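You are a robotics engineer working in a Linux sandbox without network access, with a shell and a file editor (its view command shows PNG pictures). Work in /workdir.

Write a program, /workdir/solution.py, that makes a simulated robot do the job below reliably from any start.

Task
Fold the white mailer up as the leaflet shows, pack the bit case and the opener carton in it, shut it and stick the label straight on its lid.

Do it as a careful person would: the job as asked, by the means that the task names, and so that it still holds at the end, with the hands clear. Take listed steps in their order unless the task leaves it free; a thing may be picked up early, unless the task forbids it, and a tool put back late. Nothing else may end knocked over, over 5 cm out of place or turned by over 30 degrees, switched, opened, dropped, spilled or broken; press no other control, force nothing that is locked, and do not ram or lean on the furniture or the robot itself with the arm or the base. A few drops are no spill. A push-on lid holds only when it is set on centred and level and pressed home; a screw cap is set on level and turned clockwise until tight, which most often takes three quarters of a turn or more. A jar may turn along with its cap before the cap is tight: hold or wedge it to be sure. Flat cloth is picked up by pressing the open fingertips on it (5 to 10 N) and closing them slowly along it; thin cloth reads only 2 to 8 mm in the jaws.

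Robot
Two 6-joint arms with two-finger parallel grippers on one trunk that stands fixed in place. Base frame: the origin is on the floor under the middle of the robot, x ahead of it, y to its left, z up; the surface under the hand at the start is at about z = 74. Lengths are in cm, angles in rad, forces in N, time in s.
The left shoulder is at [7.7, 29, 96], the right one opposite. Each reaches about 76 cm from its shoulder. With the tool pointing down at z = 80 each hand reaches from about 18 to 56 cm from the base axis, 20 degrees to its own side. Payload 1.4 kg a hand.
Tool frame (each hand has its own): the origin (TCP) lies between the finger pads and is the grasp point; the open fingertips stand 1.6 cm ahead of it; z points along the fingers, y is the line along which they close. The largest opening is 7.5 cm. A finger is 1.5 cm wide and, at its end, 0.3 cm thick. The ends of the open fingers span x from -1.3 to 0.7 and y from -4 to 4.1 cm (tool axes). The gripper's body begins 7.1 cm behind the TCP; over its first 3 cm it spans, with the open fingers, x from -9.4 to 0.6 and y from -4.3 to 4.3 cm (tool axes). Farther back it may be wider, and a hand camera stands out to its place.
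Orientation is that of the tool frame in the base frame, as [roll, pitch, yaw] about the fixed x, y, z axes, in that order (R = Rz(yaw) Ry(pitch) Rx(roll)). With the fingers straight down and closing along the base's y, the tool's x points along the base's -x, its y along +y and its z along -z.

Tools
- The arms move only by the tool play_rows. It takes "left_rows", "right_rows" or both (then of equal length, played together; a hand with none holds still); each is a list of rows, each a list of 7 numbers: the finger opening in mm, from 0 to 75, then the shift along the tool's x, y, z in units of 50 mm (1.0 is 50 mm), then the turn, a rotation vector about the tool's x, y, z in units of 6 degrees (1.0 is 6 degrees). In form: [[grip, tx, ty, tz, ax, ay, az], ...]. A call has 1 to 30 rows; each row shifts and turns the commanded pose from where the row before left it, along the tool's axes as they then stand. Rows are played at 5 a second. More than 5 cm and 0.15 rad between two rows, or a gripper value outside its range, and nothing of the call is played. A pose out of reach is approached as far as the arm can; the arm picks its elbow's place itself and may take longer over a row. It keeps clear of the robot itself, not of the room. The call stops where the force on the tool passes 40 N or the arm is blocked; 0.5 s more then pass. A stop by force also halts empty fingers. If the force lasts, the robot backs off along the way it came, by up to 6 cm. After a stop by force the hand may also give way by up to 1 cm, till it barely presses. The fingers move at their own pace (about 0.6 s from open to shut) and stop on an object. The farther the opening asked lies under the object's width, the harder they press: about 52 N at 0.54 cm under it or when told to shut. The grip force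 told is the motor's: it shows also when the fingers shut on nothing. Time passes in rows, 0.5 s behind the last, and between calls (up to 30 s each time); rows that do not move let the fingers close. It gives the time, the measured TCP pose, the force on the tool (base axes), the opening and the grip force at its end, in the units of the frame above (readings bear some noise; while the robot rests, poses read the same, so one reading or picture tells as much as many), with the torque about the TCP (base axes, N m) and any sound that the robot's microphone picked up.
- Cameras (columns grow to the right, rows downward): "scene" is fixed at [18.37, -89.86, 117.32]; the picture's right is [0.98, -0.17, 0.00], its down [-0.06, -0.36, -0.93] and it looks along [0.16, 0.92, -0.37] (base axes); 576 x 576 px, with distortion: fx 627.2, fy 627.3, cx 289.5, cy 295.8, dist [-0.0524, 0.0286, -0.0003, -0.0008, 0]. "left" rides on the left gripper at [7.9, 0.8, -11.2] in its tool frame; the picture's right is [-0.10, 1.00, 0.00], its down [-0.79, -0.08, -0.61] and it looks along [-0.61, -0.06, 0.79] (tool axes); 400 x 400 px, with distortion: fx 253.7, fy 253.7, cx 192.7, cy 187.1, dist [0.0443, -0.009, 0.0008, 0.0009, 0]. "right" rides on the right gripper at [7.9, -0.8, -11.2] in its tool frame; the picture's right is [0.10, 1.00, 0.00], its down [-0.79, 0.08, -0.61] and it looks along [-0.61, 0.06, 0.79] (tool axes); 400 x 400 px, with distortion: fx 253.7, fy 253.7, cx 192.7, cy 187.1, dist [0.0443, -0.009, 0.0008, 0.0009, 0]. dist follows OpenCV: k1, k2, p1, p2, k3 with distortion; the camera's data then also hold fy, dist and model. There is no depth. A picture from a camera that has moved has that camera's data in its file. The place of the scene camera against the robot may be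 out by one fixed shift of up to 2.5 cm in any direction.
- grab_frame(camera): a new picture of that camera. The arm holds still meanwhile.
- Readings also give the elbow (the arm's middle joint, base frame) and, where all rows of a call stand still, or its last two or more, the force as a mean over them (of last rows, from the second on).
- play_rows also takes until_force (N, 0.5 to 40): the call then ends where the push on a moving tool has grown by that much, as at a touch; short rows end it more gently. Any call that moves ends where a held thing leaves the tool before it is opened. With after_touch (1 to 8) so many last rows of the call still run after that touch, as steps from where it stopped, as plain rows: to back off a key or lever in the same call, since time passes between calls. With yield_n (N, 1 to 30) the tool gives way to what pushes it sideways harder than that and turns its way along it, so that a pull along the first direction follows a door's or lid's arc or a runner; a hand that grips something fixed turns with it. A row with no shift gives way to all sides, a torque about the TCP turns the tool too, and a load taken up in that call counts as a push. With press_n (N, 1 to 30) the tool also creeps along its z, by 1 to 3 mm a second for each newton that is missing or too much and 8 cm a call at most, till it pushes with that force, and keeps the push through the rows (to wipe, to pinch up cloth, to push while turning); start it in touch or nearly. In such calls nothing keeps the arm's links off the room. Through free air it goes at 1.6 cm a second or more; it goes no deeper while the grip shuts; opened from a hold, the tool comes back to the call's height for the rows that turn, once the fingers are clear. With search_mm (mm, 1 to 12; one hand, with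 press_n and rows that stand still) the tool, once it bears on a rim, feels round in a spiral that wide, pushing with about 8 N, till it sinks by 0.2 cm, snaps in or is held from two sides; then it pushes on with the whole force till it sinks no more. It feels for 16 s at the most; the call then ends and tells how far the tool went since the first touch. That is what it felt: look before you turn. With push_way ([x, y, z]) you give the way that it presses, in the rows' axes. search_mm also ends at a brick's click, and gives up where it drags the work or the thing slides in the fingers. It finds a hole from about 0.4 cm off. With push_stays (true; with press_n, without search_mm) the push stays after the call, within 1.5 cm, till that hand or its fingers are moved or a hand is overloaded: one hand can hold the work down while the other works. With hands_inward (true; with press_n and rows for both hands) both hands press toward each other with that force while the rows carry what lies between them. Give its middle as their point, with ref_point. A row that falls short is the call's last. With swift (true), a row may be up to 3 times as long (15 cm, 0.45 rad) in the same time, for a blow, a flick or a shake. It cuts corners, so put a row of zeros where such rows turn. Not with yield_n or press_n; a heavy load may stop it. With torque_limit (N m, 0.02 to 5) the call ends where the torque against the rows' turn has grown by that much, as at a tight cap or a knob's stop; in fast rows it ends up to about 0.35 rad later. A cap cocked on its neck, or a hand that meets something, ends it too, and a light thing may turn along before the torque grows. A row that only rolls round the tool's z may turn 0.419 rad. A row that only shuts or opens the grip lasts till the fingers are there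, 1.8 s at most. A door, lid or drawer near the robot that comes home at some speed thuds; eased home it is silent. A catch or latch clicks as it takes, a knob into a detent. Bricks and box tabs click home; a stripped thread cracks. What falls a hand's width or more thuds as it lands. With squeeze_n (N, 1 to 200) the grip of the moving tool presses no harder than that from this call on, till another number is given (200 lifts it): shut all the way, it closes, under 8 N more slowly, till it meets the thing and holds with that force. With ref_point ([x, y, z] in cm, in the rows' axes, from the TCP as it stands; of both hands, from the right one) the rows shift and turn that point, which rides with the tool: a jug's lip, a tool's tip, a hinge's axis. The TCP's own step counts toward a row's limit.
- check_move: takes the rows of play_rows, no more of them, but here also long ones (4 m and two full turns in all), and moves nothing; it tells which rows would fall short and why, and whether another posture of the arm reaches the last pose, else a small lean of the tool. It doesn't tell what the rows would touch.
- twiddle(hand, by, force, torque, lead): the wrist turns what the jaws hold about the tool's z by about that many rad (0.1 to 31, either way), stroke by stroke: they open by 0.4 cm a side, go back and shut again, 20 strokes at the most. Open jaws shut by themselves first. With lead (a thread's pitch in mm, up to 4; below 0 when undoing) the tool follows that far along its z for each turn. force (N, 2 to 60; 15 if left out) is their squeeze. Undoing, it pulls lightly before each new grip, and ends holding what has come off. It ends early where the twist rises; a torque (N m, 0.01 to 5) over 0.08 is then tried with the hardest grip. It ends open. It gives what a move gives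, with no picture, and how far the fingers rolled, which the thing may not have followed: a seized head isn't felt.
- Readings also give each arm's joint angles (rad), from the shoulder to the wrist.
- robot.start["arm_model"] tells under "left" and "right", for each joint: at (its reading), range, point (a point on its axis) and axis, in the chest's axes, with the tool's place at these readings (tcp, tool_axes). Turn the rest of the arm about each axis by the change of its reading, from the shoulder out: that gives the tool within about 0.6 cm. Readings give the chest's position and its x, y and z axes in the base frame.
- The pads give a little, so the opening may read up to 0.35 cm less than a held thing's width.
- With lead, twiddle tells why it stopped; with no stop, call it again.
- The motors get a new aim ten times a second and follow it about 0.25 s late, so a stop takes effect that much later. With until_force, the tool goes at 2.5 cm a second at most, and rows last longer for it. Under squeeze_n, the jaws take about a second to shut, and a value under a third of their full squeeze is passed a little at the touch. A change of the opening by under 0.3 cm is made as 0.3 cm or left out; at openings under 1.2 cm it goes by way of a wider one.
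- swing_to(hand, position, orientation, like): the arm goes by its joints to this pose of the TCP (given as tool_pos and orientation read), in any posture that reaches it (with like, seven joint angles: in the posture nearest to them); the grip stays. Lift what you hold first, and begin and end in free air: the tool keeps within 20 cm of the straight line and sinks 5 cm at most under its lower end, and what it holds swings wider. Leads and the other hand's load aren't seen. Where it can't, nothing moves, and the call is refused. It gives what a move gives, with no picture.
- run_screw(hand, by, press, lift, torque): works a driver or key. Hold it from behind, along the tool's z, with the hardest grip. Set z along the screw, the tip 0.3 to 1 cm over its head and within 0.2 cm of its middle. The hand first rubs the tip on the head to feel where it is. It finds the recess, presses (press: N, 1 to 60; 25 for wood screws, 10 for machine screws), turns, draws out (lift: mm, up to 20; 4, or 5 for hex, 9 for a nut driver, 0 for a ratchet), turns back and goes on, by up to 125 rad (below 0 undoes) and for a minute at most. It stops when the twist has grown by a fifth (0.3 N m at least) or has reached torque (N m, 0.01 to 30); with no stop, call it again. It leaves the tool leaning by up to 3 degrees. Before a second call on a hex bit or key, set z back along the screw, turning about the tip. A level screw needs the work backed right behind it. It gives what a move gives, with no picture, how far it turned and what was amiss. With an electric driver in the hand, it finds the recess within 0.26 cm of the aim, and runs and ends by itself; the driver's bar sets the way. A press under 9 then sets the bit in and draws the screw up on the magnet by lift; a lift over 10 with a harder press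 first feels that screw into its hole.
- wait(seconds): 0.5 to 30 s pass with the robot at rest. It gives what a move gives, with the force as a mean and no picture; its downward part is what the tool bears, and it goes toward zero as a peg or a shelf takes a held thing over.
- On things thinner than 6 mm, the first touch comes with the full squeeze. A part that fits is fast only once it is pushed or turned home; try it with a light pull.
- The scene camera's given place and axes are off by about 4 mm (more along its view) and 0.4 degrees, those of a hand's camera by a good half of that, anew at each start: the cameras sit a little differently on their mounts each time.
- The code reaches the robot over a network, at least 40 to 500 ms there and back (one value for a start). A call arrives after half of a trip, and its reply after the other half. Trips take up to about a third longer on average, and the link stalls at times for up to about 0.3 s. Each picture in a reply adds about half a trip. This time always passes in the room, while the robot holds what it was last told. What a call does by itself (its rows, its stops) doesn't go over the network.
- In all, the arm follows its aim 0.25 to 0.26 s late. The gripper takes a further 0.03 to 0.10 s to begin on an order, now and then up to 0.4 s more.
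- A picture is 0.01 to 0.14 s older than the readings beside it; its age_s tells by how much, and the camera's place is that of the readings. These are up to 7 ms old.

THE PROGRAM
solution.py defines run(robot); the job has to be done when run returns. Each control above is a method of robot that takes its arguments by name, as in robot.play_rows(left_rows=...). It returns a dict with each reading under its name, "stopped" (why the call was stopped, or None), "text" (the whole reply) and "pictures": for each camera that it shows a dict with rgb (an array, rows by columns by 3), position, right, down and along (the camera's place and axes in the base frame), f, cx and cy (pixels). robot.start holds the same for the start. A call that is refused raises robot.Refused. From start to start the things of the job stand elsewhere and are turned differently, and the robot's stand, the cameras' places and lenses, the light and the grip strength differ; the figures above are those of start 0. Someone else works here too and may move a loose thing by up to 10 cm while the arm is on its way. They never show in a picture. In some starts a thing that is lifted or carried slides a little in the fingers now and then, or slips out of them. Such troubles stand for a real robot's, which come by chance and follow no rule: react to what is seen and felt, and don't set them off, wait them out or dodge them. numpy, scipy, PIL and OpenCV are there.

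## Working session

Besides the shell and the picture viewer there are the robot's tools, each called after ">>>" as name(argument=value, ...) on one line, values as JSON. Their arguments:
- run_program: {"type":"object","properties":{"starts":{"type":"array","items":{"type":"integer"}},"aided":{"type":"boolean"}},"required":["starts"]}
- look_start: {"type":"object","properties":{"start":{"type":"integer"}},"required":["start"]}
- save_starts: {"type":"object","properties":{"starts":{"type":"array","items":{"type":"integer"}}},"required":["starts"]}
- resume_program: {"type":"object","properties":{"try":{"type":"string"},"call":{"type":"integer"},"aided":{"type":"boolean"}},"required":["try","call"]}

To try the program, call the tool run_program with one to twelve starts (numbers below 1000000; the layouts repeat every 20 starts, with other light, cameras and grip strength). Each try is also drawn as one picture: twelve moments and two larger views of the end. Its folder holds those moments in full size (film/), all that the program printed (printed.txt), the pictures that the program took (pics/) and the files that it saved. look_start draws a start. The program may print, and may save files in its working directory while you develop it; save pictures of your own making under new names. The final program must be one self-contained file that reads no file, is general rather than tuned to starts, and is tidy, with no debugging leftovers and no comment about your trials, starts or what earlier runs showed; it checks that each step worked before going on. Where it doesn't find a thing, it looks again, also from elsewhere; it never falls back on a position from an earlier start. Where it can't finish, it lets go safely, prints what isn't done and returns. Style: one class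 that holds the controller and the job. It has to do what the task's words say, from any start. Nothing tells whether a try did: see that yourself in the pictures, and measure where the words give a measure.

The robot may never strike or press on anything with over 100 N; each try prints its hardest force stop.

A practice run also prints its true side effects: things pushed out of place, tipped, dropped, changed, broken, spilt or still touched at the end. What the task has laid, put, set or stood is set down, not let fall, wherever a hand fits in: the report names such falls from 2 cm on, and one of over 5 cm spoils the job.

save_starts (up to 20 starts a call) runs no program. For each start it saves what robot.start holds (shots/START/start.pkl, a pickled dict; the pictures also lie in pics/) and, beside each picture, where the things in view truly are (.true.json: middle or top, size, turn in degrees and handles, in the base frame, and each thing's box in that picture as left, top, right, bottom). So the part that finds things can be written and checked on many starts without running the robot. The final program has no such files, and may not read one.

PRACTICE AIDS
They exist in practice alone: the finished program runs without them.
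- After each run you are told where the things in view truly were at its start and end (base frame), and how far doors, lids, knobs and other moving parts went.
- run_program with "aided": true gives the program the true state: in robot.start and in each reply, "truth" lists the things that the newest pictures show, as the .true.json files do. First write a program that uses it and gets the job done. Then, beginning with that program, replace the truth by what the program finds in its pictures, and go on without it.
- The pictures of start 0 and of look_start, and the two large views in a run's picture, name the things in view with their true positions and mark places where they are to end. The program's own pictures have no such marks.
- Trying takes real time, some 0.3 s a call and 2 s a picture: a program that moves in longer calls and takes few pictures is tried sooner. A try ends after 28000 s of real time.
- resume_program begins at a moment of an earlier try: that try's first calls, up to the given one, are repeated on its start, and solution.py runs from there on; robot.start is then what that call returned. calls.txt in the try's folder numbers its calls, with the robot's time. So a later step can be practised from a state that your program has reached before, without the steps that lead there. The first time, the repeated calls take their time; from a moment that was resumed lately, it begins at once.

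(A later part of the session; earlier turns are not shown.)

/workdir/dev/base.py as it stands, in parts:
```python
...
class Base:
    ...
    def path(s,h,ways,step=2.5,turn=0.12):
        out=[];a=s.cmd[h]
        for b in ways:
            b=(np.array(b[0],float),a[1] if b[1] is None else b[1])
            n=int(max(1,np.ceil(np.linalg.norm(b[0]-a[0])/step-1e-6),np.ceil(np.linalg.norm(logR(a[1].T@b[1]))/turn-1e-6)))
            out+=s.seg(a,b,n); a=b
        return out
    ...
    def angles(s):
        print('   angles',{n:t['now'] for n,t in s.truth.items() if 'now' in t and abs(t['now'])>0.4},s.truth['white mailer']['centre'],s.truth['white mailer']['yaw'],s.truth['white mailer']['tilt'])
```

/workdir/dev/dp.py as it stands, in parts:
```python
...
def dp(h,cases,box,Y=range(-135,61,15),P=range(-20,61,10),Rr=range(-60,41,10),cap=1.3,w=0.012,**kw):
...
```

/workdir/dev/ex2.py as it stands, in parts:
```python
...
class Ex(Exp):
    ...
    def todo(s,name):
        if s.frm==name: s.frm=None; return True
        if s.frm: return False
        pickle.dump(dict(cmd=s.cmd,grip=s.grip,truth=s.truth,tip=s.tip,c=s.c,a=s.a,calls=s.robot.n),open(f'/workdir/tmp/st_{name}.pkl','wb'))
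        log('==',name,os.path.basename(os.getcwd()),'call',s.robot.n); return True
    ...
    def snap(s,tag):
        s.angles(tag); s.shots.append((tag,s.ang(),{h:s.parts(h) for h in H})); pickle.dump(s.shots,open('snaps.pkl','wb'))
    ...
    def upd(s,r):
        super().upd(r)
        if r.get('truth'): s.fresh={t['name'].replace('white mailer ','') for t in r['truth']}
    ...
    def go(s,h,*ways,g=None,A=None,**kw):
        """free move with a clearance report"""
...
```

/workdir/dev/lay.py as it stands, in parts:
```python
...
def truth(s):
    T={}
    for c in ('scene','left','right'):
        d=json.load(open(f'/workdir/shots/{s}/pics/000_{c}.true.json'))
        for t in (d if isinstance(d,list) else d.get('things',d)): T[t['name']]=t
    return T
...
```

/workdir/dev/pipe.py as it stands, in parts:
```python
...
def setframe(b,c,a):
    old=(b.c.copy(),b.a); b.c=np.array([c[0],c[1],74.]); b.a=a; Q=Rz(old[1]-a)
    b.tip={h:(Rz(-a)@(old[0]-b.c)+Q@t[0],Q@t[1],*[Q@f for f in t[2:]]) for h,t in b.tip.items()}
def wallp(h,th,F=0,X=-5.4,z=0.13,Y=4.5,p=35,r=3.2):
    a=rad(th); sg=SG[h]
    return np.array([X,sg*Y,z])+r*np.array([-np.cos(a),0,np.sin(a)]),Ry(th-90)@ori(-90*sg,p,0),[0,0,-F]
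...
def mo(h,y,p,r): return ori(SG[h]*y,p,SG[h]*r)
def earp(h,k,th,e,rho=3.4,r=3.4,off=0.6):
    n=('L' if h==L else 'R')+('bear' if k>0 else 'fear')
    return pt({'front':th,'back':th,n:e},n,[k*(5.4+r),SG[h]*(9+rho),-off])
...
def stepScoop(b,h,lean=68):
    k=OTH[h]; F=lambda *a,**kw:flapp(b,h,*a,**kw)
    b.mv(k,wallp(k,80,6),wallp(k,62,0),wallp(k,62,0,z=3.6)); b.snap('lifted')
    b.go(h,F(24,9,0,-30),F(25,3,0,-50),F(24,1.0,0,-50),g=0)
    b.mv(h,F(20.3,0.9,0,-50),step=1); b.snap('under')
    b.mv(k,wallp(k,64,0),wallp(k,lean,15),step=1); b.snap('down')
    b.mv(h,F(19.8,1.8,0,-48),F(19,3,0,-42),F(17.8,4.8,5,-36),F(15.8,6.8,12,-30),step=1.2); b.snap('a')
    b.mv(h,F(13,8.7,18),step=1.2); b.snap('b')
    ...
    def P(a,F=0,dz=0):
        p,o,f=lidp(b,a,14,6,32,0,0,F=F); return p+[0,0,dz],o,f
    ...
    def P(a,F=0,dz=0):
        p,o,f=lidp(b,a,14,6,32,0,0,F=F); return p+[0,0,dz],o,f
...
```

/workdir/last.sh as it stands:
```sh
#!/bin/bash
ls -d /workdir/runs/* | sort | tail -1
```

```bash
cd /workdir && cat dev/bm.py dev/hm.py dev/plan.py dev/dp.py dev/chk.py dev/snaps.py sheet.sh; cat solution.py; cat runs/064_start11/log.txt | tail -40
```

```text
from hm import *
def sym(p): return p+[(x,-y) for x,y in p[::-1]]
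PAN={'base':(None,None,None,sym([(-5.4,9.33),(5.4,9.33)])),
 'front':('base',(-5.4,0),(0,1),sym([(-11.6,9.0),(-5.4,9.0)])),
 'back':('base',(5.4,0),(0,-1),sym([(5.4,9.0),(11.72,9.0)])),
 'lid':('back',(11.72,0),(0,-1),sym([(11.72,8.15),(22.15,8.15)])),
 'tuck':('lid',(22.15,0),(0,-1),sym([(22.15,7.75),(25.6,7.75),(26.7,7.45),(27.55,6.6),(27.85,5.5)]))}
for n,s in (('L',1),('R',-1)):
    m=lambda p:[(x,s*y) for x,y in p]
    PAN[n+'fear']=('front',(0,s*9.0),(s,0),m([(-11.45,9),(-11.35,11.3),(-9.95,13.75),(-6.1,13.75),(-5.75,13.4),(-5.75,9)]))
    PAN[n+'bear']=('back',(0,s*9.0),(s,0),m([(11.55,9),(11.4,11.4),(9.95,13.75),(6.1,13.75),(5.75,13.4),(5.75,9)]))
    PAN[n+'wing']=('lid',(0,s*8.15),(s,0),m([(12.05,8.15),(12.05,9.0),(12.35,9.9),(13.1,11.0),(14.4,12.2),(16.5,13.5),(19.6,13.5),(21.55,8.15)]))
    PAN[n+'outer']=('base',(0,s*9.33),(s,0),m([(-5.55,9.33),(-5.55,15.65),(5.55,15.65),(5.55,9.33)]))
    PAN[n+'top']=(n+'outer',(0,s*15.65),(s,0),m([(-5.2,15.65),(-5.2,16.32),(5.2,16.32),(5.2,15.65)]))
    PAN[n+'inner']=(n+'top',(0,s*16.32),(s,0),m([(-5.2,16.32),(-4.85,22.25),(4.85,22.25),(5.2,16.32)]))
NAME={'front':'front wall','back':'back wall','lid':'lid','tuck':'tuck flap'}
for n,w in (('L','left '),('R','right ')):
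    NAME.update({n+'fear':w+'front ear',n+'bear':w+'back ear',n+'wing':w+'lid wing',n+'outer':w+'outer wall',n+'top':w+'wall top',n+'inner':w+'inner wall'})
def frames(A):
    F={}
    for n,(par,o,ax,_) in PAN.items():
        if par is None: F[n]=(np.eye(3),np.zeros(3)); continue
        Q=axrot(np.array([*ax,0.]),np.radians(A.get(n,0))); o=np.array([*o,0.13]); R,t=F[par]
        F[n]=(R@Q,R@(o-Q@o)+t)
    return F
def pt(A,n,p):
    R,t=frames(A)[n]; return R@np.array(p,float)+t
def panels(A):
    F=frames(A)
    return {n:np.array([(x,y,z) for x,y in PAN[n][3] for z in (0,0.26)])@F[n][0].T+F[n][1] for n in PAN}
def _dense(poly):
    P=np.array(poly,float);out=[]
    for a,b in zip(P,np.roll(P,-1,0)):
        k=int(np.linalg.norm(b-a)/0.3)+1; out+=[a+(b-a)*i/k for i in range(k)]
    g=np.mgrid[-12:28:0.4,-23:23:0.4].reshape(2,-1).T
    out+=[q for q in g if cv2.pointPolygonTest(P.astype(np.float32),(float(q[0]),float(q[1])),False)>0]
    return np.c_[out,np.full(len(out),0.13)]
DENSE={n:_dense(PAN[n][3]) for n in PAN}
PN=['tip','mid','fin','tip','mid','fin','body','j6','stalk','cam','j5','brk','j4','fore']
def clear(parts,A,lim=0.6):
    F=frames(A); out={}
    E=[ConvexHull(a).equations for a in parts]
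    for n in PAN:
        P=DENSE[n]@F[n][0].T+F[n][1]
        d=[((P@e[:,:3].T+e[:,3]).max(1)).min()-0.13 for e in E]; i=int(np.argmin(d))
        if d[i]<lim: out[n]=(PN[i],round(d[i],1))
    return out
def hh(p1,p2):
    best=(9,)
    for A,B,sw in ((p1,p2,0),(p2,p1,1)):
        for i,a in enumerate(A):
            e=ConvexHull(a).equations
            for j,b in enumerate(B):
                P=np.concatenate([b*(1-t)+np.roll(b,k,0)*t for t in (0,.33,.66) for k in (1,2,4,len(b)//2)])
                d=(P@e[:,:3].T+e[:,3]).max(1).min()
                if d<best[0]: best=(round(d,1),)+((PN[j],PN[i]) if sw else (PN[i],PN[j]))
    return best
def render(objs,views=((-90,0),(180,0),(180,90),(140,30)),k=8,size=440,centre=(2,0,9)):
    """objs: (points,colour); view: azimuth of the eye, elevation"""
    ims=[]
    for az,el in views:
        e=Rz(az)@Ry(-el)@EX; r=Rz(az)@EY; u=np.cross(e,r)
        im=np.full((size,size,3),255,np.uint8); zb=np.full((size,size),-1e9)
        for P,col in objs:
            Q=np.c_[size/2+(P-centre)@r*k,size/2-(P-centre)@u*k,(P-centre)@e*k]; Hh=ConvexHull(Q)
            for tri,eq in zip(Hh.simplices,Hh.equations):
                if eq[2]<1e-3: continue
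                m=np.zeros((size,size),np.uint8); cv2.fillConvexPoly(m,np.round(Q[tri,:2]*8).astype(np.int32),1,shift=3)
                y,x=np.nonzero(m); z=np.clip(-(eq[0]*x+eq[1]*y+eq[3])/eq[2],Q[tri,2].min(),Q[tri,2].max()); w=z>zb[y,x]
                zb[y[w],x[w]]=z[w]; im[y[w],x[w]]=np.array(col)*(0.45+0.55*abs(eq[:3]@[-.35,-.45,.82]))
        ims.append(im)
    return np.hstack(ims)
import numpy as np,cv2
from vis import *
from scipy.spatial import ConvexHull
def boxp(x,y,z): return np.array([[a,b,c] for a in x for b in y for c in z],float)
def cyl(c,r,ax,l0,l1,n=12):
    a=np.eye(3)[ax];u=np.eye(3)[(ax+1)%3];v=np.eye(3)[(ax+2)%3]
    return np.array([np.array(c)+a*l+r*(u*np.cos(t)+v*np.sin(t)) for l in (l0,l1) for t in np.arange(n)*2*np.pi/n])
def hand(h,p,R,g=7.5):
    """convex parts in the base frame; p is the TCP"""
    s=SG[h]; parts=[]
    for k in (1,-1):
        y=g/2
        parts.append([(x,k*(y+t),z) for x,z,T in [(0.6,1.6,.3),(-0.6,1.6,.3),(0.6,-0.7,.5),(-2.4,-0.7,.5)] for t in (0,T)])
        parts.append([(x,k*(y+t),z) for x,z,T in [(0.6,-0.7,.5),(-2.4,-0.7,.5),(0.6,-5.5,2),(-4.6,-3.3,.6),(-4.6,-5.5,2)] for t in (0,T)])
        parts.append([(x,k*(y+t),z) for x,z,T in [(-4.6,-3.3,.6),(-9.4,-5.5,.6),(0.6,-5.5,2),(0.6,-7.1,2),(-9.4,-7.1,2)] for t in (0,T)])
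    parts.append(boxp((-9.0,0.4),(-4.3,4.3),(-7.1,-9.3)))
    parts.append(cyl((-4.4,0,0),2.9,2,-9.3,-18.6))
    parts.append(boxp((-1.5,7.0),(s*0.8-.4,s*0.8+.4),(-11.0,-12.2)))
    parts.append(boxp((6.9,9.5),(s*0.8-1.1,s*0.8+1.1),(-10.4,-13.0)))
    out=[np.array(a,float)@R.T+p for a in parts]
    q,_=aik(h,p,R); _,_,P,A=afk(h,q,True)
    R4=np.c_[A[4]*s,A[3],np.cross(A[4]*s,A[3])]; W=P[4]
    out.append(cyl((0,0,0),2.9,0,3.3,8.3)@R4.T+W)
    out.append(boxp((-3.5,5),(-2.5,2.5),(1,6))@R4.T+W)
    out.append(cyl((0,0,7.4),3.2,1,-3.5,3.5)@R4.T+W)
    d=P[3]-P[2]; d/=np.linalg.norm(d); F=np.c_[d,A[3],np.cross(d,A[3])]
    out.append(boxp((0,25),(-3,3),(-2.5,3.5))@F.T+P[2])
    return out
def wire(im,P,parts,col,k=1):
    for a in parts:
        uv=proj(P,a)*k+(k-1)/2
        cv2.polylines(im,[cv2.convexHull(uv.astype(np.int32))],True,col,1)
if __name__=='__main__':
    import pickle
    from base import pose
    ims=[]
    for s in (0,2,13):
        st=pickle.load(open(f'/workdir/shots/{s}/start.pkl','rb')); P=st['pictures']['scene']; k=3
        im=cv2.resize((255*(P['rgb'][:,:,::-1]/255.)**0.6).astype(np.uint8),None,fx=k,fy=k,interpolation=cv2.INTER_CUBIC)
        p,R=pose(st,'right'); wire(im,P,hand('right',p,R),(0,255,0),k)
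        c=(proj(P,p+[0,0,12])*k).astype(int); im=cv2.copyMakeBorder(im,500,500,500,500,0)
        ims.append(im[c[1]+50:c[1]+950,c[0]+180:c[0]+820])
    cv2.imwrite('/workdir/tmp/a.png',np.hstack(ims))
from bm import *
from base import ori
import itertools,functools
np.set_printoptions(suppress=True,precision=1,linewidth=200)
def surf(a,d=1.2):
    Hh=ConvexHull(a); out=[]
    for t in Hh.simplices:
        A,B,C=a[t]; n=int(max(np.linalg.norm(B-A),np.linalg.norm(C-A),np.linalg.norm(C-B))/d)+1
        out+=[A+(B-A)*i/n+(C-A)*j/n for i in range(n+1) for j in range(n+1-i)]
    out=np.array(out); _,k=np.unique(np.round(out/d*1.3),axis=0,return_index=True)
    return np.vstack([a,out[k]])
def eqs(a): return np.unique(ConvexHull(a).equations.round(4),axis=0)
@functools.lru_cache(None)
def local(h,g):
    R=DOWN; p=np.array([30,20.*SG[h],85]); P=hand(h,p,R,g/10); q=aik(h,p,R)[0]; Fr=fr(h,q,p,R)
    L=[(a-Fr[k][1])@Fr[k][0] for a,k in zip(P,KK)]
    return [eqs(a) for a in L],[surf(a) for a in L]
KK=[0]*10+[1,1,1,2]
def fr(h,q,p,R):
    _,_,P,A=afk(h,q,True); s=SG[h]
    d=P[3]-P[2]; d/=np.linalg.norm(d)
    return [(R,p),(np.c_[A[4]*s,A[3],np.cross(A[4]*s,A[3])],P[4]),(np.c_[d,A[3],np.cross(d,A[3])],P[2])]
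class Hand:
    def __init__(s,h,tip,o,g,box):
        Q=Rz(box[2]); s.c=np.array([box[0],box[1],74.]); s.Q=Q; R=Q@o; p=s.c+Q@np.array(tip,float)-R@[0,0,1.6]
        s.q,s.m=aik(h,p,R); s.E,s.S=local(h,g); s.F=[(Q.T@a,Q.T@(b-s.c)) for a,b in fr(h,s.q,p,R)]
        s.P=[a@s.F[k][0].T+s.F[k][1] for a,k in zip(s.S,KK)]
    def dist(s,X,skip=()):
        Y=[(X-t)@R for R,t in s.F]
        return min(((Y[k]@e[:,:3].T+e[:,3]).max(1).min(),PN[i]) for i,(e,k) in enumerate(zip(s.E,KK)) if i not in skip)
    def world(s,feeder=None):
        B=np.vstack([s.P[i] for i in range(6,14)]); W=np.vstack(s.P[:13])@s.Q.T+s.c
        out=[(np.maximum(16-0+0*W[:,0],0).max()*0+np.maximum(W[:,0]-16,W[:,2]-86.5).min()+0.8,'plate'),(B[:,2].min(),'table')]
        A=np.vstack(s.P)
        if feeder is not None: out.append((np.maximum(np.maximum(A[:,1]-feeder[1],feeder[0]-A[:,0]),A[:,2]-7.5).min(),'feeder'))
        return min(out)
def cloud(A,skip=()):
    F=frames(A); return np.vstack([DENSE[n][::2]@F[n][0].T+F[n][1] for n in PAN if n not in skip])
BOXES=[(35,-9,0),(35,4,0)]
def rate(h,cases,o,g=0,boxes=BOXES,feeder=None,cap=9):
    """cases: (tip,A,touched panels,other hand (h,tip,o,g) or None)"""
    out=[]
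    for box in boxes:
        for tip,A,touch,oth in cases:
            a=Hand(h,tip,o,g,box); out.append((a.m*10,'reach'))
            if a.m<0: return out[-1]
            out.append(a.world(feeder))
            if out[-1][0]<cap-9: return out[-1]
            key=(tuple(A.items()),touch)
            if key not in CL: CL[key]=(cloud(A,touch),cloud(A,[n for n in PAN if n not in touch]) if touch else None)
            X,T=CL[key]; d=a.dist(X[X[:,2]>0.3]) if (X[:,2]>0.3).any() else (9,''); out.append((d[0]-0.13,'box-'+d[1]))
            if T is not None: d=a.dist(T,(0,1,3,4)); out.append((d[0]+0.5,'own-'+d[1]))
            if oth:
                k=(oth[0],tuple(oth[1]),oth[2].tobytes(),oth[3],box)
                if k not in CL: CL[k]=np.vstack(Hand(*oth,box).P)
                d=a.dist(CL[k]); out.append((d[0]-1,'hand-'+d[1]))
    return min(out)
CL={}
def search(h,cases,Y=range(-150,151,30),P=range(-30,46,15),Rr=range(-60,61,15),n=6,**kw):
    res=[]
    for y,p,r in itertools.product(Y,P,Rr):
        res.append((*rate(h,cases,ori(y,p,r),**kw),(y,p,r)))
    res.sort(key=lambda t:-t[0])
    print('  '.join(f'{t[2]} {t[0]:.1f} {t[1]};' for t in res[:n])); return res
def draw(items,f='/workdir/tmp/a.png',box=(35,-3,0)):
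    rows=[]
    for A,hs in items:
        ob=[(p,(235,235,235)) for p in panels(A).values()]
        for h,tip,o,g in hs:
            Q=Rz(box[2]); c=np.array([box[0],box[1],74.]); R=Q@o
            ob+=[((a-c)@Q,(80,160,255) if h=='left' else (255,170,90)) for a in hand(h,c+Q@np.array(tip,float)-R@[0,0,1.6],R,g/10)]
        rows.append(render(ob,k=6,size=340))
    cv2.imwrite(f,np.vstack(rows))
L,R='left','right'
from chk import *
def score(h,tip,o,g,A,touch,oth,box,own=(0,3),ownm=0.9):
    a=Hand(h,tip,o,g,box); out=[(np.degrees(a.m)/12,'reach')]
    if a.m<0.03: return out[0][0]-1,'reach'
    w=a.world(); out.append((w[0]-(1.0 if w[1]=='plate' else 0.5),w[1]))
    if out[-1][0]<-0.5: return out[-1]
    key=(tuple(A.items()),touch)
    if key not in CL:
        X=cloud(A,touch); CL[key]=(X[X[:,2]>0.3],cloud(A,[n for n in PAN if n not in touch]) if touch else None)
    X,T=CL[key]; d=a.dist(X); out.append((d[0]-0.13+(0.5 if d[1]=='tip' else 0),'box-'+d[1]))
    if out[-1][0]<-0.5: return out[-1]
    if T is not None: d=a.dist(T,own); out.append((d[0]+ownm,'own-'+d[1]))
    if oth:
        k=(oth[0],tuple(oth[1]),oth[2].tobytes(),oth[3],box)
        if k not in CL: CL[k]=np.vstack(Hand(*oth,box).P)
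        d=a.dist(CL[k][::2]); out.append((d[0]-2,'hand-'+d[1]))
    return min(out)
def dp(h,cases,box,Y=range(-135,61,15),P=range(-20,61,10),Rr=range(-60,41,10),cap=1.3,w=0.012,**kw):
    G=list(itertools.product(Y,P,Rr)); O=np.array([ori(*g) for g in G])
    D=np.degrees(np.arccos(np.clip((np.einsum('aij,bij->ab',O,O)-1)/2,-1,1)))
    S=[[score(h,tip(o) if callable(tip) else tip,o,g,A,t,oth,box,**kw) for o in O] for tip,g,A,t,oth in cases]
    C=np.array([[np.exp(-2*min(s[0],cap)) for s in r] for r in S]); tot=C[0]; back=[]
    for c in C[1:]:
        M=tot[:,None]+w*D*(1+D/40)*0.3; back.append(M.argmin(0)); tot=M.min(0)+c
    i=[tot.argmin()]
    for bk in back[::-1]: i.append(bk[i[-1]])
    for r,k in zip(S,i[::-1]): print('  ',G[k],f'{r[k][0]:.1f}',r[k][1],'| best',f'{max(r)[0]:.1f}',G[r.index(max(r))])
from plan import *
rad=np.radians
def reach(h,tip,o,box):
    Q=Rz(box[2]); R_=Q@o; p=np.array([box[0],box[1],74.])+Q@np.array(tip,float)-R_@[0,0,1.6]
    return aik(h,p,R_)
def fin(p,R_,side,g): return np.array(p,float)-R_@[0,side*g/20,0]
def table(h,poses,boxes):
    for box in boxes:
        print('  ',box,''.join(f'{np.degrees(reach(h,t,o,box)[1]):4.0f}' for t,o in poses))
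def rep(h,tip,o,g,A,touch=(),oth=None,box=(35,0,0)):
    a=Hand(h,tip,o,g,box); X=cloud(A,touch); X=X[X[:,2]>0.3]
    d=a.dist(X) if len(X) else (9,''); out=f'reach {np.degrees(a.m):.0f} {a.world()[1]} {a.world()[0]:.1f} box-{d[1]} {d[0]-.13:.1f}'
    if touch: d=a.dist(cloud(A,[n for n in PAN if n not in touch]),(0,1,2,3,4,5)); out+=f' own-{d[1]} {d[0]:.1f}'
    if oth: d=a.dist(np.vstack(Hand(*oth,box).P)); out+=f' hand-{d[1]} {d[0]:.1f}'
    return out
import sys,pickle; sys.path.insert(0,'/workdir/dev')
from bm import *
S=pickle.load(open(sys.argv[1]+'/snaps.pkl','rb')); sel=[int(a) for a in sys.argv[2:]] or range(len(S))
rows=[]
for i in sel:
    tag,A,Hn=S[i]
    print(i,tag,{h:clear(p,A) for h,p in Hn.items()},hh(Hn['left'],Hn['right']))
    im=render([(p,(235,235,235)) for p in panels(A).values()]+[(p,(80,160,255)) for p in Hn['left']]+[(p,(255,170,90)) for p in Hn['right']],k=6.5,size=360)
    cv2.putText(im,f'{i} {tag}',(3,14),0,0.5,(0,0,0),1); rows.append(im)
cv2.imwrite('/workdir/tmp/b.png',np.vstack(rows))
#!/bin/bash
# sheet.sh [snap indices]
cd /workdir; d=$(./last.sh); python3 dev/show.py 5 360 1.3 $d/p*.pkl
if [ $# -gt 0 ]; then python3 dev/snaps.py $d "$@" | sed 's/np.float64//g'; python3 -c "
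import cv2,numpy as np
a=cv2.imread('tmp/a.png');b=cv2.imread('tmp/b.png');w=max(a.shape[1],b.shape[1])
cv2.imwrite('tmp/a.png',np.vstack([cv2.copyMakeBorder(i,0,0,0,w-i.shape[1],0) for i in (a,b)]))"; fi
import sys; sys.path.insert(0,'/workdir/dev')
from pipe import *
def run(robot):
    b=Ex(robot,11,'T2'); b.quiet=('Lwing',)
    b.todo('T2'); stepFront(b)
    b.todo('ears2')
   near {'front': (0.5, 'tip', array([-10.,  -5.,   4.]))}
[88.3] right tip [-9.85 -5.04  3.59] err [-0.06 -0.04 -0.01] [-0. -0. -0.] F [0. 0. 3.] 7.5
    ready back=87 Lbear=-38 Rbear=-38? | box [ 0.16 -0.32  0.2 ] -1 1
[90.1] left tip [ 7.24  6.   21.36] err [ 0.14 -0.   -0.16] [ 1. -0.  0.] F [-7.  3. -2.] 0.21
    lifted back=78 Lbear=-38 Rbear=-38? | box [ 0.17 -0.23  6.9 ] 0 6
[91.6] right tip [-6.39 -5.1   3.54] err [ 0.3  -0.1  -0.06] [ 1. -1. -0.] F [-2. -1.  2.] 7.5
    under back=76 lid=-2 Lbear=-38 Rbear=-38 | box [ 0.27 -0.24  6.8 ] 0 8
[93.8] left tip [ 7.1   5.92 13.97] err [-0.01 -0.08 -0.06] [ 0. -0. -0.] F [ 1. -1.  3.] 0.21
    down back=93 Lbear=-38 Rbear=-38 | box [ 0.06 -0.31  1.1 ] 0 10
[95.2] right tip [-6.97 -5.1   2.95] err [ 0.09 -0.1  -0.26] [-0.  0.  0.] F [1. 0. 3.] 4.99
[96.7] right tip [-7.39 -5.11  2.57] err [ 0.02 -0.11 -0.25] [0. 0. 0.] F [ 1. -0. -1.] 2.51
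[97.6] right tip [-6.99 -4.86  3.02] err [0.78 0.14 0.59] [ 0. -2.  0.] F [-0.  1.  5.] 0.21
    pinched front=33 back=92 Lbear=-38 Rbear=-38 | box [ 0.26 -0.34  0.9 ] -1 8
[100.6] right tip [-5.44 -5.13  2.85] err [-0.04 -0.13 -0.58] [ 0. -0. -0.] F [-1. -1.  1.] 0.21
    90 front=87 back=86 Lbear=-38 Rbear=-38 | box [ 0.04 -0.41  0.4 ] -1 3
[101.6] left tip [ 8.02  5.87 13.78] err [-0.05 -0.13 -0.1 ] [ 0. -0. -0.] F [-6.  3.  0.] 0.23
[103.0] left tip [ 7.35  5.92 13.58] err [-0.24 -0.08 -0.37] [-0.  0.  0.] F [-1.  1. -1.] 4.51
   near {'Lwing': (0.2, 'mid', array([3., 6., 3.])), 'back': (0.4, 'tip', array([3., 6., 3.]))}
[106.8] left tip [2.29 5.66 2.92] err [-0.31  0.16 -0.08] [-0.  0. -0.] F [-3.  2.  2.] 4.51
[108.2] left tip [2.57 5.53 1.99] err [-0.03  0.03 -0.01] [ 0.  0. -0.] F [-2.  3.  1.] 0.0
    over front=87 back=83 Lbear=-38 Rbear=-38? | box [ 0.03 -0.51  0.4 ] 0 2
[110.8] left tip [ 2.3   5.77 -0.24] err [-0.3   0.27 -0.69] [1. 1. 1.] F [-5.  3. 27.] 0.0
    held front=89 back=82 Lbear=-38 Rbear=-38? | box [ 0.23 -0.54  0.3 ] 0 1
[113.0] right tip [-6.84 -5.08  2.87] err [ 0.45 -0.08  0.03] [ 0. -1. -0.] F [ 8.  3. -6.] 0.21
[114.1] right tip [-7.03 -5.23  2.7 ] err [ 0.26 -0.23 -0.13] [ 0. -1. -0.] F [ 3. -0. -2.] 3.01
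[115.3] right tip [-9.23 -5.04  6.67] err [ 0.17 -0.04 -0.39] [ 0. -0. -0.] F [ 0.  1. -3.] 3.01
[116.4] right tip [-9.23 -5.05  6.76] err [ 0.17 -0.05 -0.3 ] [ 0. -0. -0.] F [ 0. -0. -2.] 0.0
    out front=50 back=82 lid=-2 Lbear=-36 Rbear=-38? | box [ 0.03 -0.51  0.1 ] -1 0
[118.1] right tip [-10.03  -5.76   1.98] err [-0.05 -0.26 -0.21] [ 0. -0. -0.] F [-1. -0. -2.] 0.0
[122.0] right tip [-2.03 -5.84  2.07] err [-0.95 -0.34 -0.63] [-0.  3. -1.] F [-7.  0. 25.] 0.0
    press front=148 back=82 lid=-2? Lfear=-28 Lbear=-36 Rfear=-28 Rbear=-38 | box [ 0.03 -0.51  0.1 ] -1 0
    held front=156 back=82 lid=-2? Lfear=-60 Lbear=-36 Rfear=-60 Rbear=-38 | box [ 0.03 -0.51  0.1 ] -1 0
[-2.03 -5.84  2.07]
    held front=156 back=82 lid=-2? Lfear=-62 Lbear=-36 Rfear=-62 Rbear=-38 | box [ 0.03 -0.51  0.1 ] -1 0
[-2.03 -5.84  2.07]
    held front=156 back=82 lid=-2? Lfear=-63 Lbear=-36 Rfear=-63 Rbear=-38 | box [ 0.03 -0.51  0.1 ] -1 0
[-2.03 -5.84  2.07]
[135.0] right tip [-7.33 -5.54  4.54] err [ 0.09 -0.04 -0.2 ] [-0.  0.  1.] F [ 1.  1. -0.] 0.0
    rel front=93 back=82 lid=-2 Lfear=-35 Lbear=-36 Rfear=-35 Rbear=-38? | box [ 0.03 -0.51  0.1 ] -1 0
== ears2 064_start11 call 60
```

```bash
cd /workdir && cat runs/050_start11/solution.py; cat runs/050_start11/log.txt | tail -40; cat runs/046_start11/solution.py; tail -30 runs/046_start11/log.txt
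```

```text
import sys; sys.path.insert(0,'/workdir/dev')
from pipe import *
def run(robot):
    b=Ex(robot,11,'tapped'); b.quiet=('Lwing',); b.lenient=True; b.todo('tapped'); h=L
    setframe(b,b.truth['white mailer']['centre'],1)
    def J(P1,P2,step=0.5):
        w,g=b.jaws(h,P1,P2,pitch=25,X=-0.5); b.mv(h,w,g=g,step=step); b.snap('r')
    F=lambda *a:flapp(b,h,*a,g=65,X=-0.5)
    b.go(h,([3,21,14],ori(-40,30,-10)),F(15,9.5,18,-20),g=65)
    b.mv(h,F(12,9,18,-20),step=1.2); b.snap('b')
    b.mv(h,F(10,9.3,22,-15),F(7.5,9.4,25,-20),step=1.2); b.snap('c')
    b.mv(h,F(5.8,8.3,25,-22),F(4.8,6.7,25,-22),step=1.2); b.snap('d')
    J((4.6,5.5),(10.2,4.3)); J((5.0,4.4),(10.0,3.7)); J((5.6,3.8),(10.0,3.4)); J((6.4,3.2),(10.0,3.0)); J((7.2,3.0),(10.0,2.8)); J((7.9,3.0),(9.9,2.8)); J((8.4,3.0),(9.7,2.8))
    b.pic(L); b.todo('click')
[170.5] left tip [-0.2  18.14  8.47] err [-0.05 -0.22  0.02] [-1. -0. -1.] F [ 0. -1.  1.] 6.51
[171.8] left tip [-0.22 15.38  8.25] err [-0.07  0.03  0.31] [-0.  0. -0.] F [-4. -0.  1.] 6.51
    b front=92 back=78 Lfear=88 Lbear=73 Louter=43 Ltop=31 Linner=51 | box [0.  0.  0.1] 0 0
[173.7] left tip [ 0.09 11.02  8.49] err [0.13 0.16 0.09] [1. 0. 0.] F [ 3. -1. -0.] 6.51
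    c front=92 back=74 Lfear=88 Lbear=78 Louter=59 Ltop=32 Linner=54 | box [0.  0.  0.1] 0 0
[175.2] left tip [0.19 8.07 5.8 ] err [ 0.18 -0.05  0.2 ] [ 0.  0. -0.] F [-1.  1.  2.] 6.51
    d front=92 back=72 Lfear=89 Lbear=83 Louter=73 Ltop=41 Linner=66 | box [0.  0.  0.1] 0 0
[176.6] left tip [-0.04  7.28  5.24] err [ 0.46 -0.12  0.34] [-0. -1. -0.] F [-3.  4.  4.] 5.7
    r front=92 back=72 Lfear=89 Lbear=92 Louter=80 Ltop=33 Linner=79 | box [0.  0.  0.1] 0 0
[177.7] left tip [0.02 6.98 4.76] err [ 0.52 -0.52  0.71] [-1. -1. -0.] F [-4.  2. 11.] 5.08
    r front=92 back=74 Lfear=89 Lbear=106 Louter=88 Ltop=20 Linner=93 | box [0.  0.  0.1] 0 0
[179.3] left tip [0.   6.99 4.56] err [ 0.5  -0.81  0.96] [-2. -1. -0.] F [-6.  5. 20.] 4.67
    r front=92 back=74 Lfear=91 Lbear=106 Louter=90 Ltop=8 Linner=107 | box [0.  0.  0.1] 0 0
[180.5] left tip [-0.05  7.27  4.23] err [ 0.45 -0.93  1.13] [-3. -0. -0.] F [-7.  4. 26.] 4.37
    r front=92 back=74 Lfear=92 Lbear=101 Louter=90 Ltop=-2 Linner=119 | box [0.  0.  0.1] 0 0
[181.4] left tip [0.01 7.71 4.07] err [ 0.51 -0.89  1.17] [-2. -1.  1.] F [-10.   5.  36.] 3.84
    r front=92 back=74 Lfear=91 Lbear=97 Louter=90 Ltop=-5 Linner=124 | box [0.  0.  0.1] 0 0
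[183.0] left tip [0.12 8.39 3.59] err [ 0.62 -0.51  0.69] [-1. -1.  0.] F [-2.  0. 14.] 2.16
    r front=92 back=74 Lfear=90 Lbear=90 Louter=90 Ltop=30 Linner=122 | box [0.  0.  0.1] -1 0
[184.5] left tip [0.11 8.61 3.59] err [ 0.61 -0.44  0.69] [-1. -1.  0.] F [-3.  1. 17.] 1.63
    r front=92 back=74 Lfear=90 Lbear=90 Louter=90 Ltop=38 Linner=123 | box [0.  0.  0.1] -1 0
== click 050_start11 call 90
import sys; sys.path.insert(0,'/workdir/dev')
from pipe import *
def run(robot):
    b=Ex(robot,11,'roll'); b.quiet=('Lwing',); b.lenient=True; b.todo('roll'); h=L
    setframe(b,b.truth['white mailer']['centre'],-1)
    def J(P1,P2):
        w,g=b.jaws(h,P1,P2,pitch=25,X=-1.5); b.mv(h,w,g=g,step=0.5); b.snap('r')
    J((5.2,3.8),(10.2,3.4)); J((6.0,3.2),(10.2,3.0))
    b.mv(R,wallp(R,80,12),wallp(R,92,12),step=0.7); b.snap('front up'); b.pic(R)
    J((6.8,2.8),(10,2.7)); J((7.5,2.5),(9.8,2.5)); J((8.1,2.4),(9.6,2.4)); b.pic(R)
    b.d(L,[0,0,0],g=0); b.snap('shut'); log([l for l in b.r['text'].split('\n') if not l.startswith(('left','right','chest'))]); b.pic(R); b.pic(L)
    b.d(L,[0,0,0],g=35); b.snap('open'); b.d(L,[0,0,8]);  b.snap('up'); b.pic(L); b.pic(R); b.pic('scene')
[139.6] left tip [-1.07  6.56  4.05] err [ 0.43 -1.14  0.45] [-3. -0.  0.] F [-3.  1.  6.] 5.13
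    r front=67 back=67 Lfear=110 Lbear=110 Louter=97 Ltop=50 Linner=62 | box [0.  0.  0.1] 0 0
[141.2] left tip [-1.13  7.62  3.39] err [ 0.37 -0.48  0.29] [-1. -0.  0.] F [0. 1. 3.] 4.26
    r front=66 back=66 Lfear=88 Lbear=88 Louter=88 Ltop=54 Linner=83 | box [0.  0.  0.1] 0 0
[143.3] right tip [-4.56 -4.54  3.25] err [ 0.73 -0.04 -0.08] [ 0. -3.  1.] F [-3. -1. 15.] 0.23
    front up front=89 back=66 Lfear=89 Lbear=88 Louter=88 Ltop=49 Linner=87 | box [0.89 0.32 0.1 ] 1 0
[145.0] left tip [-0.78  8.13  3.22] err [ 0.72 -0.27  0.47] [-1. -1.  1.] F [-3.  2.  6.] 3.04
    r front=89 back=66 Lfear=89 Lbear=89 Louter=89 Ltop=48 Linner=99 | box [0.89 0.32 0.1 ] 1 0
[146.5] left tip [-0.82  8.38  3.16] err [ 0.68 -0.27  0.66] [-1. -1.  1.] F [-4.  4. 12.] 2.48
    r front=89 back=66 Lfear=89 Lbear=89 Louter=89 Ltop=45 Linner=109 | box [0.89 0.32 0.1 ] 1 0
[147.5] left tip [-0.78  8.62  3.1 ] err [ 0.72 -0.23  0.7 ] [-1. -1.  1.] F [-2.  0. 18.] 2.05
    r front=89 back=66 Lfear=90 Lbear=89 Louter=90 Ltop=44 Linner=115 | box [0.89 0.32 0.1 ] 1 0
[148.7] left tip [-0.81  8.63  3.11] err [ 0.69 -0.22  0.71] [-1. -1.  1.] F [-5.  3. 16.] 1.89
    shut front=89 back=66 Lfear=90 Lbear=89 Louter=90 Ltop=45 Linner=116 | box [0.89 0.32 0.1 ] 1 0
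['clock: 148.7']
[150.3] left tip [-0.71  8.22  2.9 ] err [ 0.79 -0.63  0.5 ] [-1. -1.  1.] F [ 0. -0.  5.] 3.5
    open front=89 back=67 Lfear=89 Lbear=89 Louter=89 Ltop=39 Linner=108 | box [0.89 0.32 0.1 ] 1 0
[151.8] left tip [-1.55  8.71 10.36] err [-0.05 -0.14 -0.04] [-0.  0.  0.] F [-0.  0. -2.] 3.5
    up front=89 back=67 Lfear=86 Lbear=70 Louter=52 Ltop=31 Linner=65 | box [0.89 0.32 0.1 ] 1 0
```

```bash
cd /workdir && cat >> dev/pipe.py <<'EOF'
def stepPinch(b,h):
    W=lambda th,F=0,r=3.2:wallp(h,th,F,r=r)
    b.mv(h,W(75,r=8.5),W(92,r=8.5),g=0,free=True); b.mv(h,W(92,r=8.5),g=35); b.mv(h,W(92),step=1.5); b.mv(h,W(92),g=0); b.mv(h,W(92,10)); b.snap('pinch')
def stepEars2(b,h,top=152,r=2.0,rho=3.7):
    sg=SG[h]; m=lambda x,y,z:np.array([x,sg*y,z])
    o=mo(h,45,0,-60); P=lambda e,th=84:earp(h,1,th,e,rho=rho,r=r)
    b.go(h,(m(9,22,10),o),(P(-52)+m(1,4,0.5),o),(P(-52),o),g=0)
    b.mv(h,*[(P(e),o) for e in np.linspace(-30,top,11)],step=1.2); b.snap('bear')
    b.upd(b.robot.wait(seconds=4)); b.angles('held')
    b.mv(h,*[(P(e),o) for e in (130,105,80,60)],(P(60)+m(0,4,3),o),step=1.5,free=True); b.snap('  rel')
    o=mo(h,-75,50,0); P=lambda e:earp(h,-1,90,e,rho=rho,r=r)
    b.go(h,(m(-3,20,11),mo(h,-30,30,-25)),(P(-52)+m(0,4,3),o),(P(-52),o))
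    b.mv(h,*[(P(e),mo(h,-75,50,np.interp(e,[110,150],[0,-15]))) for e in np.linspace(-30,top,11)],step=1.2); b.snap('fear')
    b.upd(b.robot.wait(seconds=4)); b.angles('held')
    b.mv(h,*[(P(e),o) for e in (130,105,80,60)],(P(60)+m(0,4,4),o),step=1.5,free=True); b.snap('  rel'); b.pic('scene')
EOF
cat > solution.py <<'EOF'
import sys; sys.path.insert(0,'/workdir/dev')
from pipe import *
def run(robot):
    b=Ex(robot,11,'ears2'); b.quiet=('Lwing',)
    b.todo('ears2'); stepPinch(b,R)
    o=b.tip[L][1]
    b.mv(L,([2.6,5.5,1.5],o),([1,6,9],o),([2,20,12],ori(-40,25,-10)),free=True); b.snap('out')
    b.mv(R,wallp(R,92,2)); setframe(b,(37,2),0); b.mv(R,wallp(R,92,2),wallp(R,92,15),step=1.5); b.snap('moved')
    b.todo('P2'); stepEars2(b,L)
    b.todo('scoop2')
EOF
```

```text
(no output)
```

>>> resume_program(try="064_start11", call=60, aided=true)

```text
start 11: the program ran to its end; ended at 183 s after 17 calls; force stops 0; side effects: swap box front is still touched; picture: runs/065_start11/film.png
truly, at the start (base frame, cm): white mailer middle [37.8, 2.7, 74.1], turned -87.0 degrees; bit case middle [37.4, 34.9, 74.9], turned -164.0 degrees; white mailer inside top [38.2, 2.7, 74.3], turned -87.0 degrees; opener carton middle [54.1, 35.6, 74.9], turned -175.0 degrees; label middle [50.2, -30.5, 81.5], turned -74.0 degrees; white mailer left inner wall middle [36.9, 22.1, 74.1], turned to 0.0 degrees (shut 90.0, open 0.0); white mailer left wall top middle [37.0, 18.6, 74.1], turned to 0.0 degrees (shut 90.0, open 0.0); white mailer left outer wall middle [37.2, 15.1, 74.1], turned to -0.0 degrees (shut 90.0, open 0.0); white mailer left front ear middle [28.8, 13.6, 74.1], turned to -0.0 degrees (shut 90.0, open 0.0); white mailer left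 back ear middle [45.6, 14.4, 74.1], turned to 0.0 degrees (shut 90.0, open 0.0); white mailer left lid wing middle [54.2, 14.0, 74.1], turned to 0.0 degrees (shut 90.0, open 0.0); white mailer front wall middle [29.3, 2.3, 74.1], turned to 0.0 degrees (shut 90.0, open 0.0); white mailer back wall middle [46.3, 3.1, 74.1], turned to -0.0 degrees (shut 90.0, open 0.0); label feeder middle [54.3, -29.3, 77.7], turned -74.0 degrees; white mailer right inner wall middle [38.7, -16.7, 74.1], turned to 0.0 degrees (shut 90.0, open 0.0); white mailer lid middle [54.7, 3.5, 74.1], turned to -0.0 degrees (shut 90.0, open 0.0)
truly, at the end (base frame, cm): white mailer middle [37.9, 1.7, 74.2], turned -89.0 degrees; bit case middle [37.4, 34.9, 74.9], turned -164.0 degrees; white mailer inside top [38.3, 1.7, 74.3], turned -89.0 degrees; opener carton middle [54.1, 35.6, 74.9], turned -175.0 degrees; label middle [50.2, -30.5, 81.5], turned -74.0 degrees; white mailer front wall middle [32.5, 1.7, 77.3], turned to 90.3 degrees (shut 90.0, open 0.0); white mailer right front ear middle [31.2, -9.3, 77.2], turned to -34.7 degrees (shut 90.0, open 0.0); white mailer left wall top middle [37.7, 17.7, 74.2], turned to -0.0 degrees (shut 90.0, open 0.0); white mailer left inner wall middle [37.7, 21.1, 74.2], turned to -0.0 degrees (shut 90.0, open 0.0); white mailer left front ear middle [34.7, 11.0, 77.2], turned to 81.8 degrees (shut 90.0, open 0.0); white mailer left outer wall middle [37.7, 14.2, 74.2], turned to 0.0 degrees (shut 90.0, open 0.0); white mailer right outer wall middle [38.0, -10.8, 74.2], turned to 0.0 degrees (shut 90.0, open 0.0); white mailer back wall middle [43.7, 1.8, 77.3], turned to 81.3 degrees (shut 90.0, open 0.0); white mailer right wall top middle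 [38.0, -14.3, 74.2], turned to -0.0 degrees (shut 90.0, open 0.0); white mailer left back ear middle [45.1, 12.7, 76.9], turned to -38.0 degrees (shut 90.0, open 0.0); white mailer left lid wing middle [44.6, 12.3, 85.6], turned to 11.3 degrees (shut 90.0, open 0.0)
truly, parts that move: white mailer left inner wall turns from 90 (shut) to 0 (open) degrees: 0 at the start, 0 to 0 on the way, -0 at the end; white mailer left wall top turns from 90 (shut) to 0 (open) degrees: 0 at the start, 0 to 0 on the way, -0 at the end; white mailer left outer wall turns from 90 (shut) to 0 (open) degrees: -0 at the start, -0 to 1.7 on the way, 0 at the end; white mailer left front ear turns from 90 (shut) to 0 (open) degrees: -0 at the start, -63.3 to 141.2 on the way, 81.8 at the end; white mailer left back ear turns from 90 (shut) to 0 (open) degrees: 0 at the start, -55.2 to 0 on the way, -38 at the end; white mailer left lid wing turns from 90 (shut) to 0 (open) degrees: 0 at the start, 0 to 11.3 on the way, 11.3 at the end; white mailer front wall turns from 90 (shut) to 0 (open) degrees: 0 at the start, 0 to 156.4 on the way, 90.3 at the end; white mailer back wall turns from 90 (shut) to 0 (open) degrees: -0 at the start, -0 to 97.6 on the way, 81.3 at the end
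```

```bash
cd /workdir && cat $(./last.sh)/log.txt
```

```text
[137.3] right tip [-4.84 -4.49  8.59] err [ 0.26  0.01 -0.03] [-0. -1. -0.] F [-5. -1.  0.] 0.0
[138.7] right tip [-4.88 -4.5   8.65] err [0.23 0.   0.03] [-0. -0. -0.] F [-3. -1.  0.] 3.5
[140.3] right tip [-5.24 -4.65  3.5 ] err [ 0.04 -0.15  0.17] [-0.  0.  0.] F [1. 0. 2.] 3.5
[141.4] right tip [-5.2  -4.64  3.37] err [ 0.08 -0.14  0.05] [-0.  0. -0.] F [-4. -2.  1.] 0.23
[142.6] right tip [-5.29 -4.7   3.21] err [-0.   -0.2  -0.12] [-1.  0. -0.] F [ 1. -1. 12.] 0.23
    pinch front=92 back=82 lid=-2 Lfear=-35 Lbear=-36 Rfear=-35 Rbear=-38? | box [ 0.03 -0.51  0.1 ] -1 0
[147.1] left tip [ 2.02 19.68 11.75] err [ 0.02 -0.32 -0.25] [ 0. -0. -0.] F [-2.  0. -1.] 0.0
    out front=92 back=82 lid=-2 Lfear=-35? Lbear=-36? Rfear=-35 Rbear=-38 | box [ 0.03 -0.51  0.1 ] -1 0
[148.2] right tip [-5.29 -4.58  3.35] err [-0.   -0.08  0.02] [-0.  0.  0.] F [-3. -2.  3.] 0.23
[150.2] right tip [-4.64 -4.65  3.18] err [ 0.65 -0.15 -0.15] [-0. -2.  0.] F [ 0. -3. 20.] 0.23
    moved front=90 back=81 lid=-2 Lfear=-35? Lbear=-36? Rfear=-35 Rbear=-38 | box [ 0.9 -0.3  0.2] 1 0
== P2 065_start11 call 68
   near {'Lbear': (-0.3, 'tip', array([ 9., 12.,  2.]))}
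[155.4] left tip [ 8.93 10.77  1.67] err [-0.03  0.06 -0.09] [ 0.  1. -0.] F [-1.  1.  3.] 0.0
[158.6] left tip [3.38 6.19 2.56] err [0.14 0.11 0.19] [-0. -1. -0.] F [-1.  1. -1.] 0.0
    bear front=90 back=81 lid=-2 Lfear=-35 Lbear=-38 Rfear=-35 Rbear=-38? | box [ 0.9 -0.3  0.2] 1 0
    held front=90 back=81 lid=-2 Lfear=-35 Lbear=-38 Rfear=-35 Rbear=-38? | box [ 0.9 -0.3  0.2] 1 0
[166.0] left tip [ 2.92 15.53  5.44] err [0.13 0.05 0.02] [-0. -0.  1.] F [ 0. -2. -4.] 0.0
      rel front=90 back=81 lid=-2? Lfear=-35 Lbear=-38 Rfear=-35 Rbear=-38? | box [ 0.9 -0.3  0.2] 1 0
   near {'Lfear': (0.1, 'tip', array([-9., 13.,  4.]))}
[171.4] left tip [-8.68 10.65  2.36] err [ 0.09 -0.05  0.23] [-0. -0. -0.] F [0. 1. 2.] 0.0
[174.8] left tip [-2.6   6.49  1.84] err [ 0.41  0.42 -0.29] [ 1. -1.  1.] F [-2.  2.  1.] 0.0
    fear front=90 back=81 lid=-2? Lfear=141 Lbear=-38 Rfear=-35 Rbear=-38? | box [ 0.9 -0.3  0.2] 1 0
    held front=90 back=81 lid=-2? Lfear=141 Lbear=-38 Rfear=-35 Rbear=-38? | box [ 0.9 -0.3  0.2] 1 0
[182.7] left tip [-2.82 15.69  5.75] err [-0.26  0.21 -0.38] [1. 0. 0.] F [ 1. -1. -2.] 0.0
      rel front=90 back=81 lid=-2? Lfear=82 Lbear=-38 Rfear=-35 Rbear=-38? | box [ 0.9 -0.3  0.2] 1 0
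== scoop2 065_start11 call 77
```

```bash
cd /workdir && cat tmp/r3.py; cat > tmp/r4.py <<'EOF'
import sys; sys.path.insert(0,'/workdir/dev')
from dp import *
def earp(h,k,th,e,rho=3.4,r=3.4,off=0.6):
    n=('L' if h==L else 'R')+('bear' if k>0 else 'fear')
    return pt({'front':th,'back':th,n:e},n,[k*(5.4+r),SG[h]*(9+rho),-off])
oth=(R,(-5.3,-4.5,3.3),ori(90,35,0),0)
cases=[]
for e in (-45,-20,10,45,90,120,150):
    A=dict(front=90,back=83,Lbear=e,Lfear=-35,Rbear=-36,Rfear=-35)
    cases.append((earp(L,1,83,e,3.5,2.2,0.8),0,A,('Lbear',),oth))
dp(L,cases,(37,2,0),Y=range(-90,76,15),P=range(-30,51,10),Rr=range(-70,11,10),ownm=0.3)
EOF
python3 tmp/r4.py
```

```text
import sys; sys.path.insert(0,'/workdir/dev')
from dp import *
k=int(sys.argv[1]); n='Lbear' if k>0 else 'Lfear'
A0={'front':90,'back':88,'Lbear':-36,'Rbear':-36,'Rfear':-36,'Lfear':-36 if k>0 else 88,'Lwing':12}
if k<0: A0['Lbear']=88
A0['Lfear']=-36
oth=(R,(-5.4,-4.5,3.3),ori(90,35,0),0)
cs=[]
for e in (-50,0,45,90,125,152):
    A={**A0,n:max(e,-36)}; cs.append((pt({**A0,n:e},n,[k*(5.4+2.0),9+3.7,-0.6]),0,A,(n,),oth))
print(n); dp(L,cs,(37,2,0))
   (45, 0, -60) 1.1 own-mid | best 1.1 (45, 0, -60)
   (45, 0, -60) 0.8 own-mid | best 0.9 (75, -10, -50)
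   (30, -10, -60) 0.6 own-mid | best 1.3 (-45, 30, -50)
   (30, -10, -60) 1.1 table | best 2.0 (-15, 20, -60)
   (30, -10, -60) 1.3 table | best 2.3 (15, 0, -60)
   (30, -10, -60) 1.3 table | best 2.2 (30, 10, -60)
   (30, -10, -60) 1.2 table | best 2.1 (45, 20, -50)
```

```bash
cd /workdir && cat >> dev/pipe.py <<'EOF'
def recentre(b):
    m=b.truth['white mailer']; setframe(b,m['centre'],m['yaw']+90)
def stepEars2(b,h,top=158,r=2.0,rho=3.6):
    sg=SG[h]; m=lambda x,y,z:np.array([x,sg*y,z]); recentre(b)
    O=lambda e:mo(h,np.interp(e,[-50,30,100],[-20,10,35]),np.interp(e,[-50,100],[5,-8]),-60); P=lambda e,th=83:earp(h,1,th,e,rho=rho,r=r)
    o=O(-50); b.go(h,(m(11,22,8),o),(P(-58)+m(2.5,4,0.5),o),(P(-58)+m(1,0,0),o),g=0)
    b.mv(h,*[(P(e),O(e)) for e in np.linspace(-40,top,11)],step=1.2); b.snap('bear')
    b.upd(b.robot.wait(seconds=4)); b.angles('held'); o=O(100)
    b.mv(h,*[(P(e),o) for e in (130,105,80,60)],(P(60)+m(0,4,3),o),step=1.5,free=True); b.snap('  rel')
    o=mo(h,-75,50,0); P=lambda e:earp(h,-1,90,e,rho=rho,r=r)
    b.go(h,(m(-3,20,11),mo(h,-30,30,-25)),(P(-58)+m(-2,4,3),o),(P(-58)+m(-1,0,0),o))
    b.mv(h,*[(P(e),mo(h,-75,50,np.interp(e,[110,150],[0,-15]))) for e in np.linspace(-40,top,11)],step=1.2); b.snap('fear')
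    b.upd(b.robot.wait(seconds=4)); b.angles('held')
    b.mv(h,*[(P(e),o) for e in (130,105,80,60)],(P(60)+m(0,4,4),o),step=1.5,free=True); b.snap('  rel'); b.pic('scene')
EOF
cat > solution.py <<'EOF'
import sys; sys.path.insert(0,'/workdir/dev')
from pipe import *
def run(robot):
    b=Ex(robot,11,'P2'); b.quiet=('Lwing',)
    b.todo('P2'); stepEars2(b,L)
    b.todo('scoop2')
    stepScoop(b,L,90)
    b.todo('half2')
EOF
```

```text
(no output)
```

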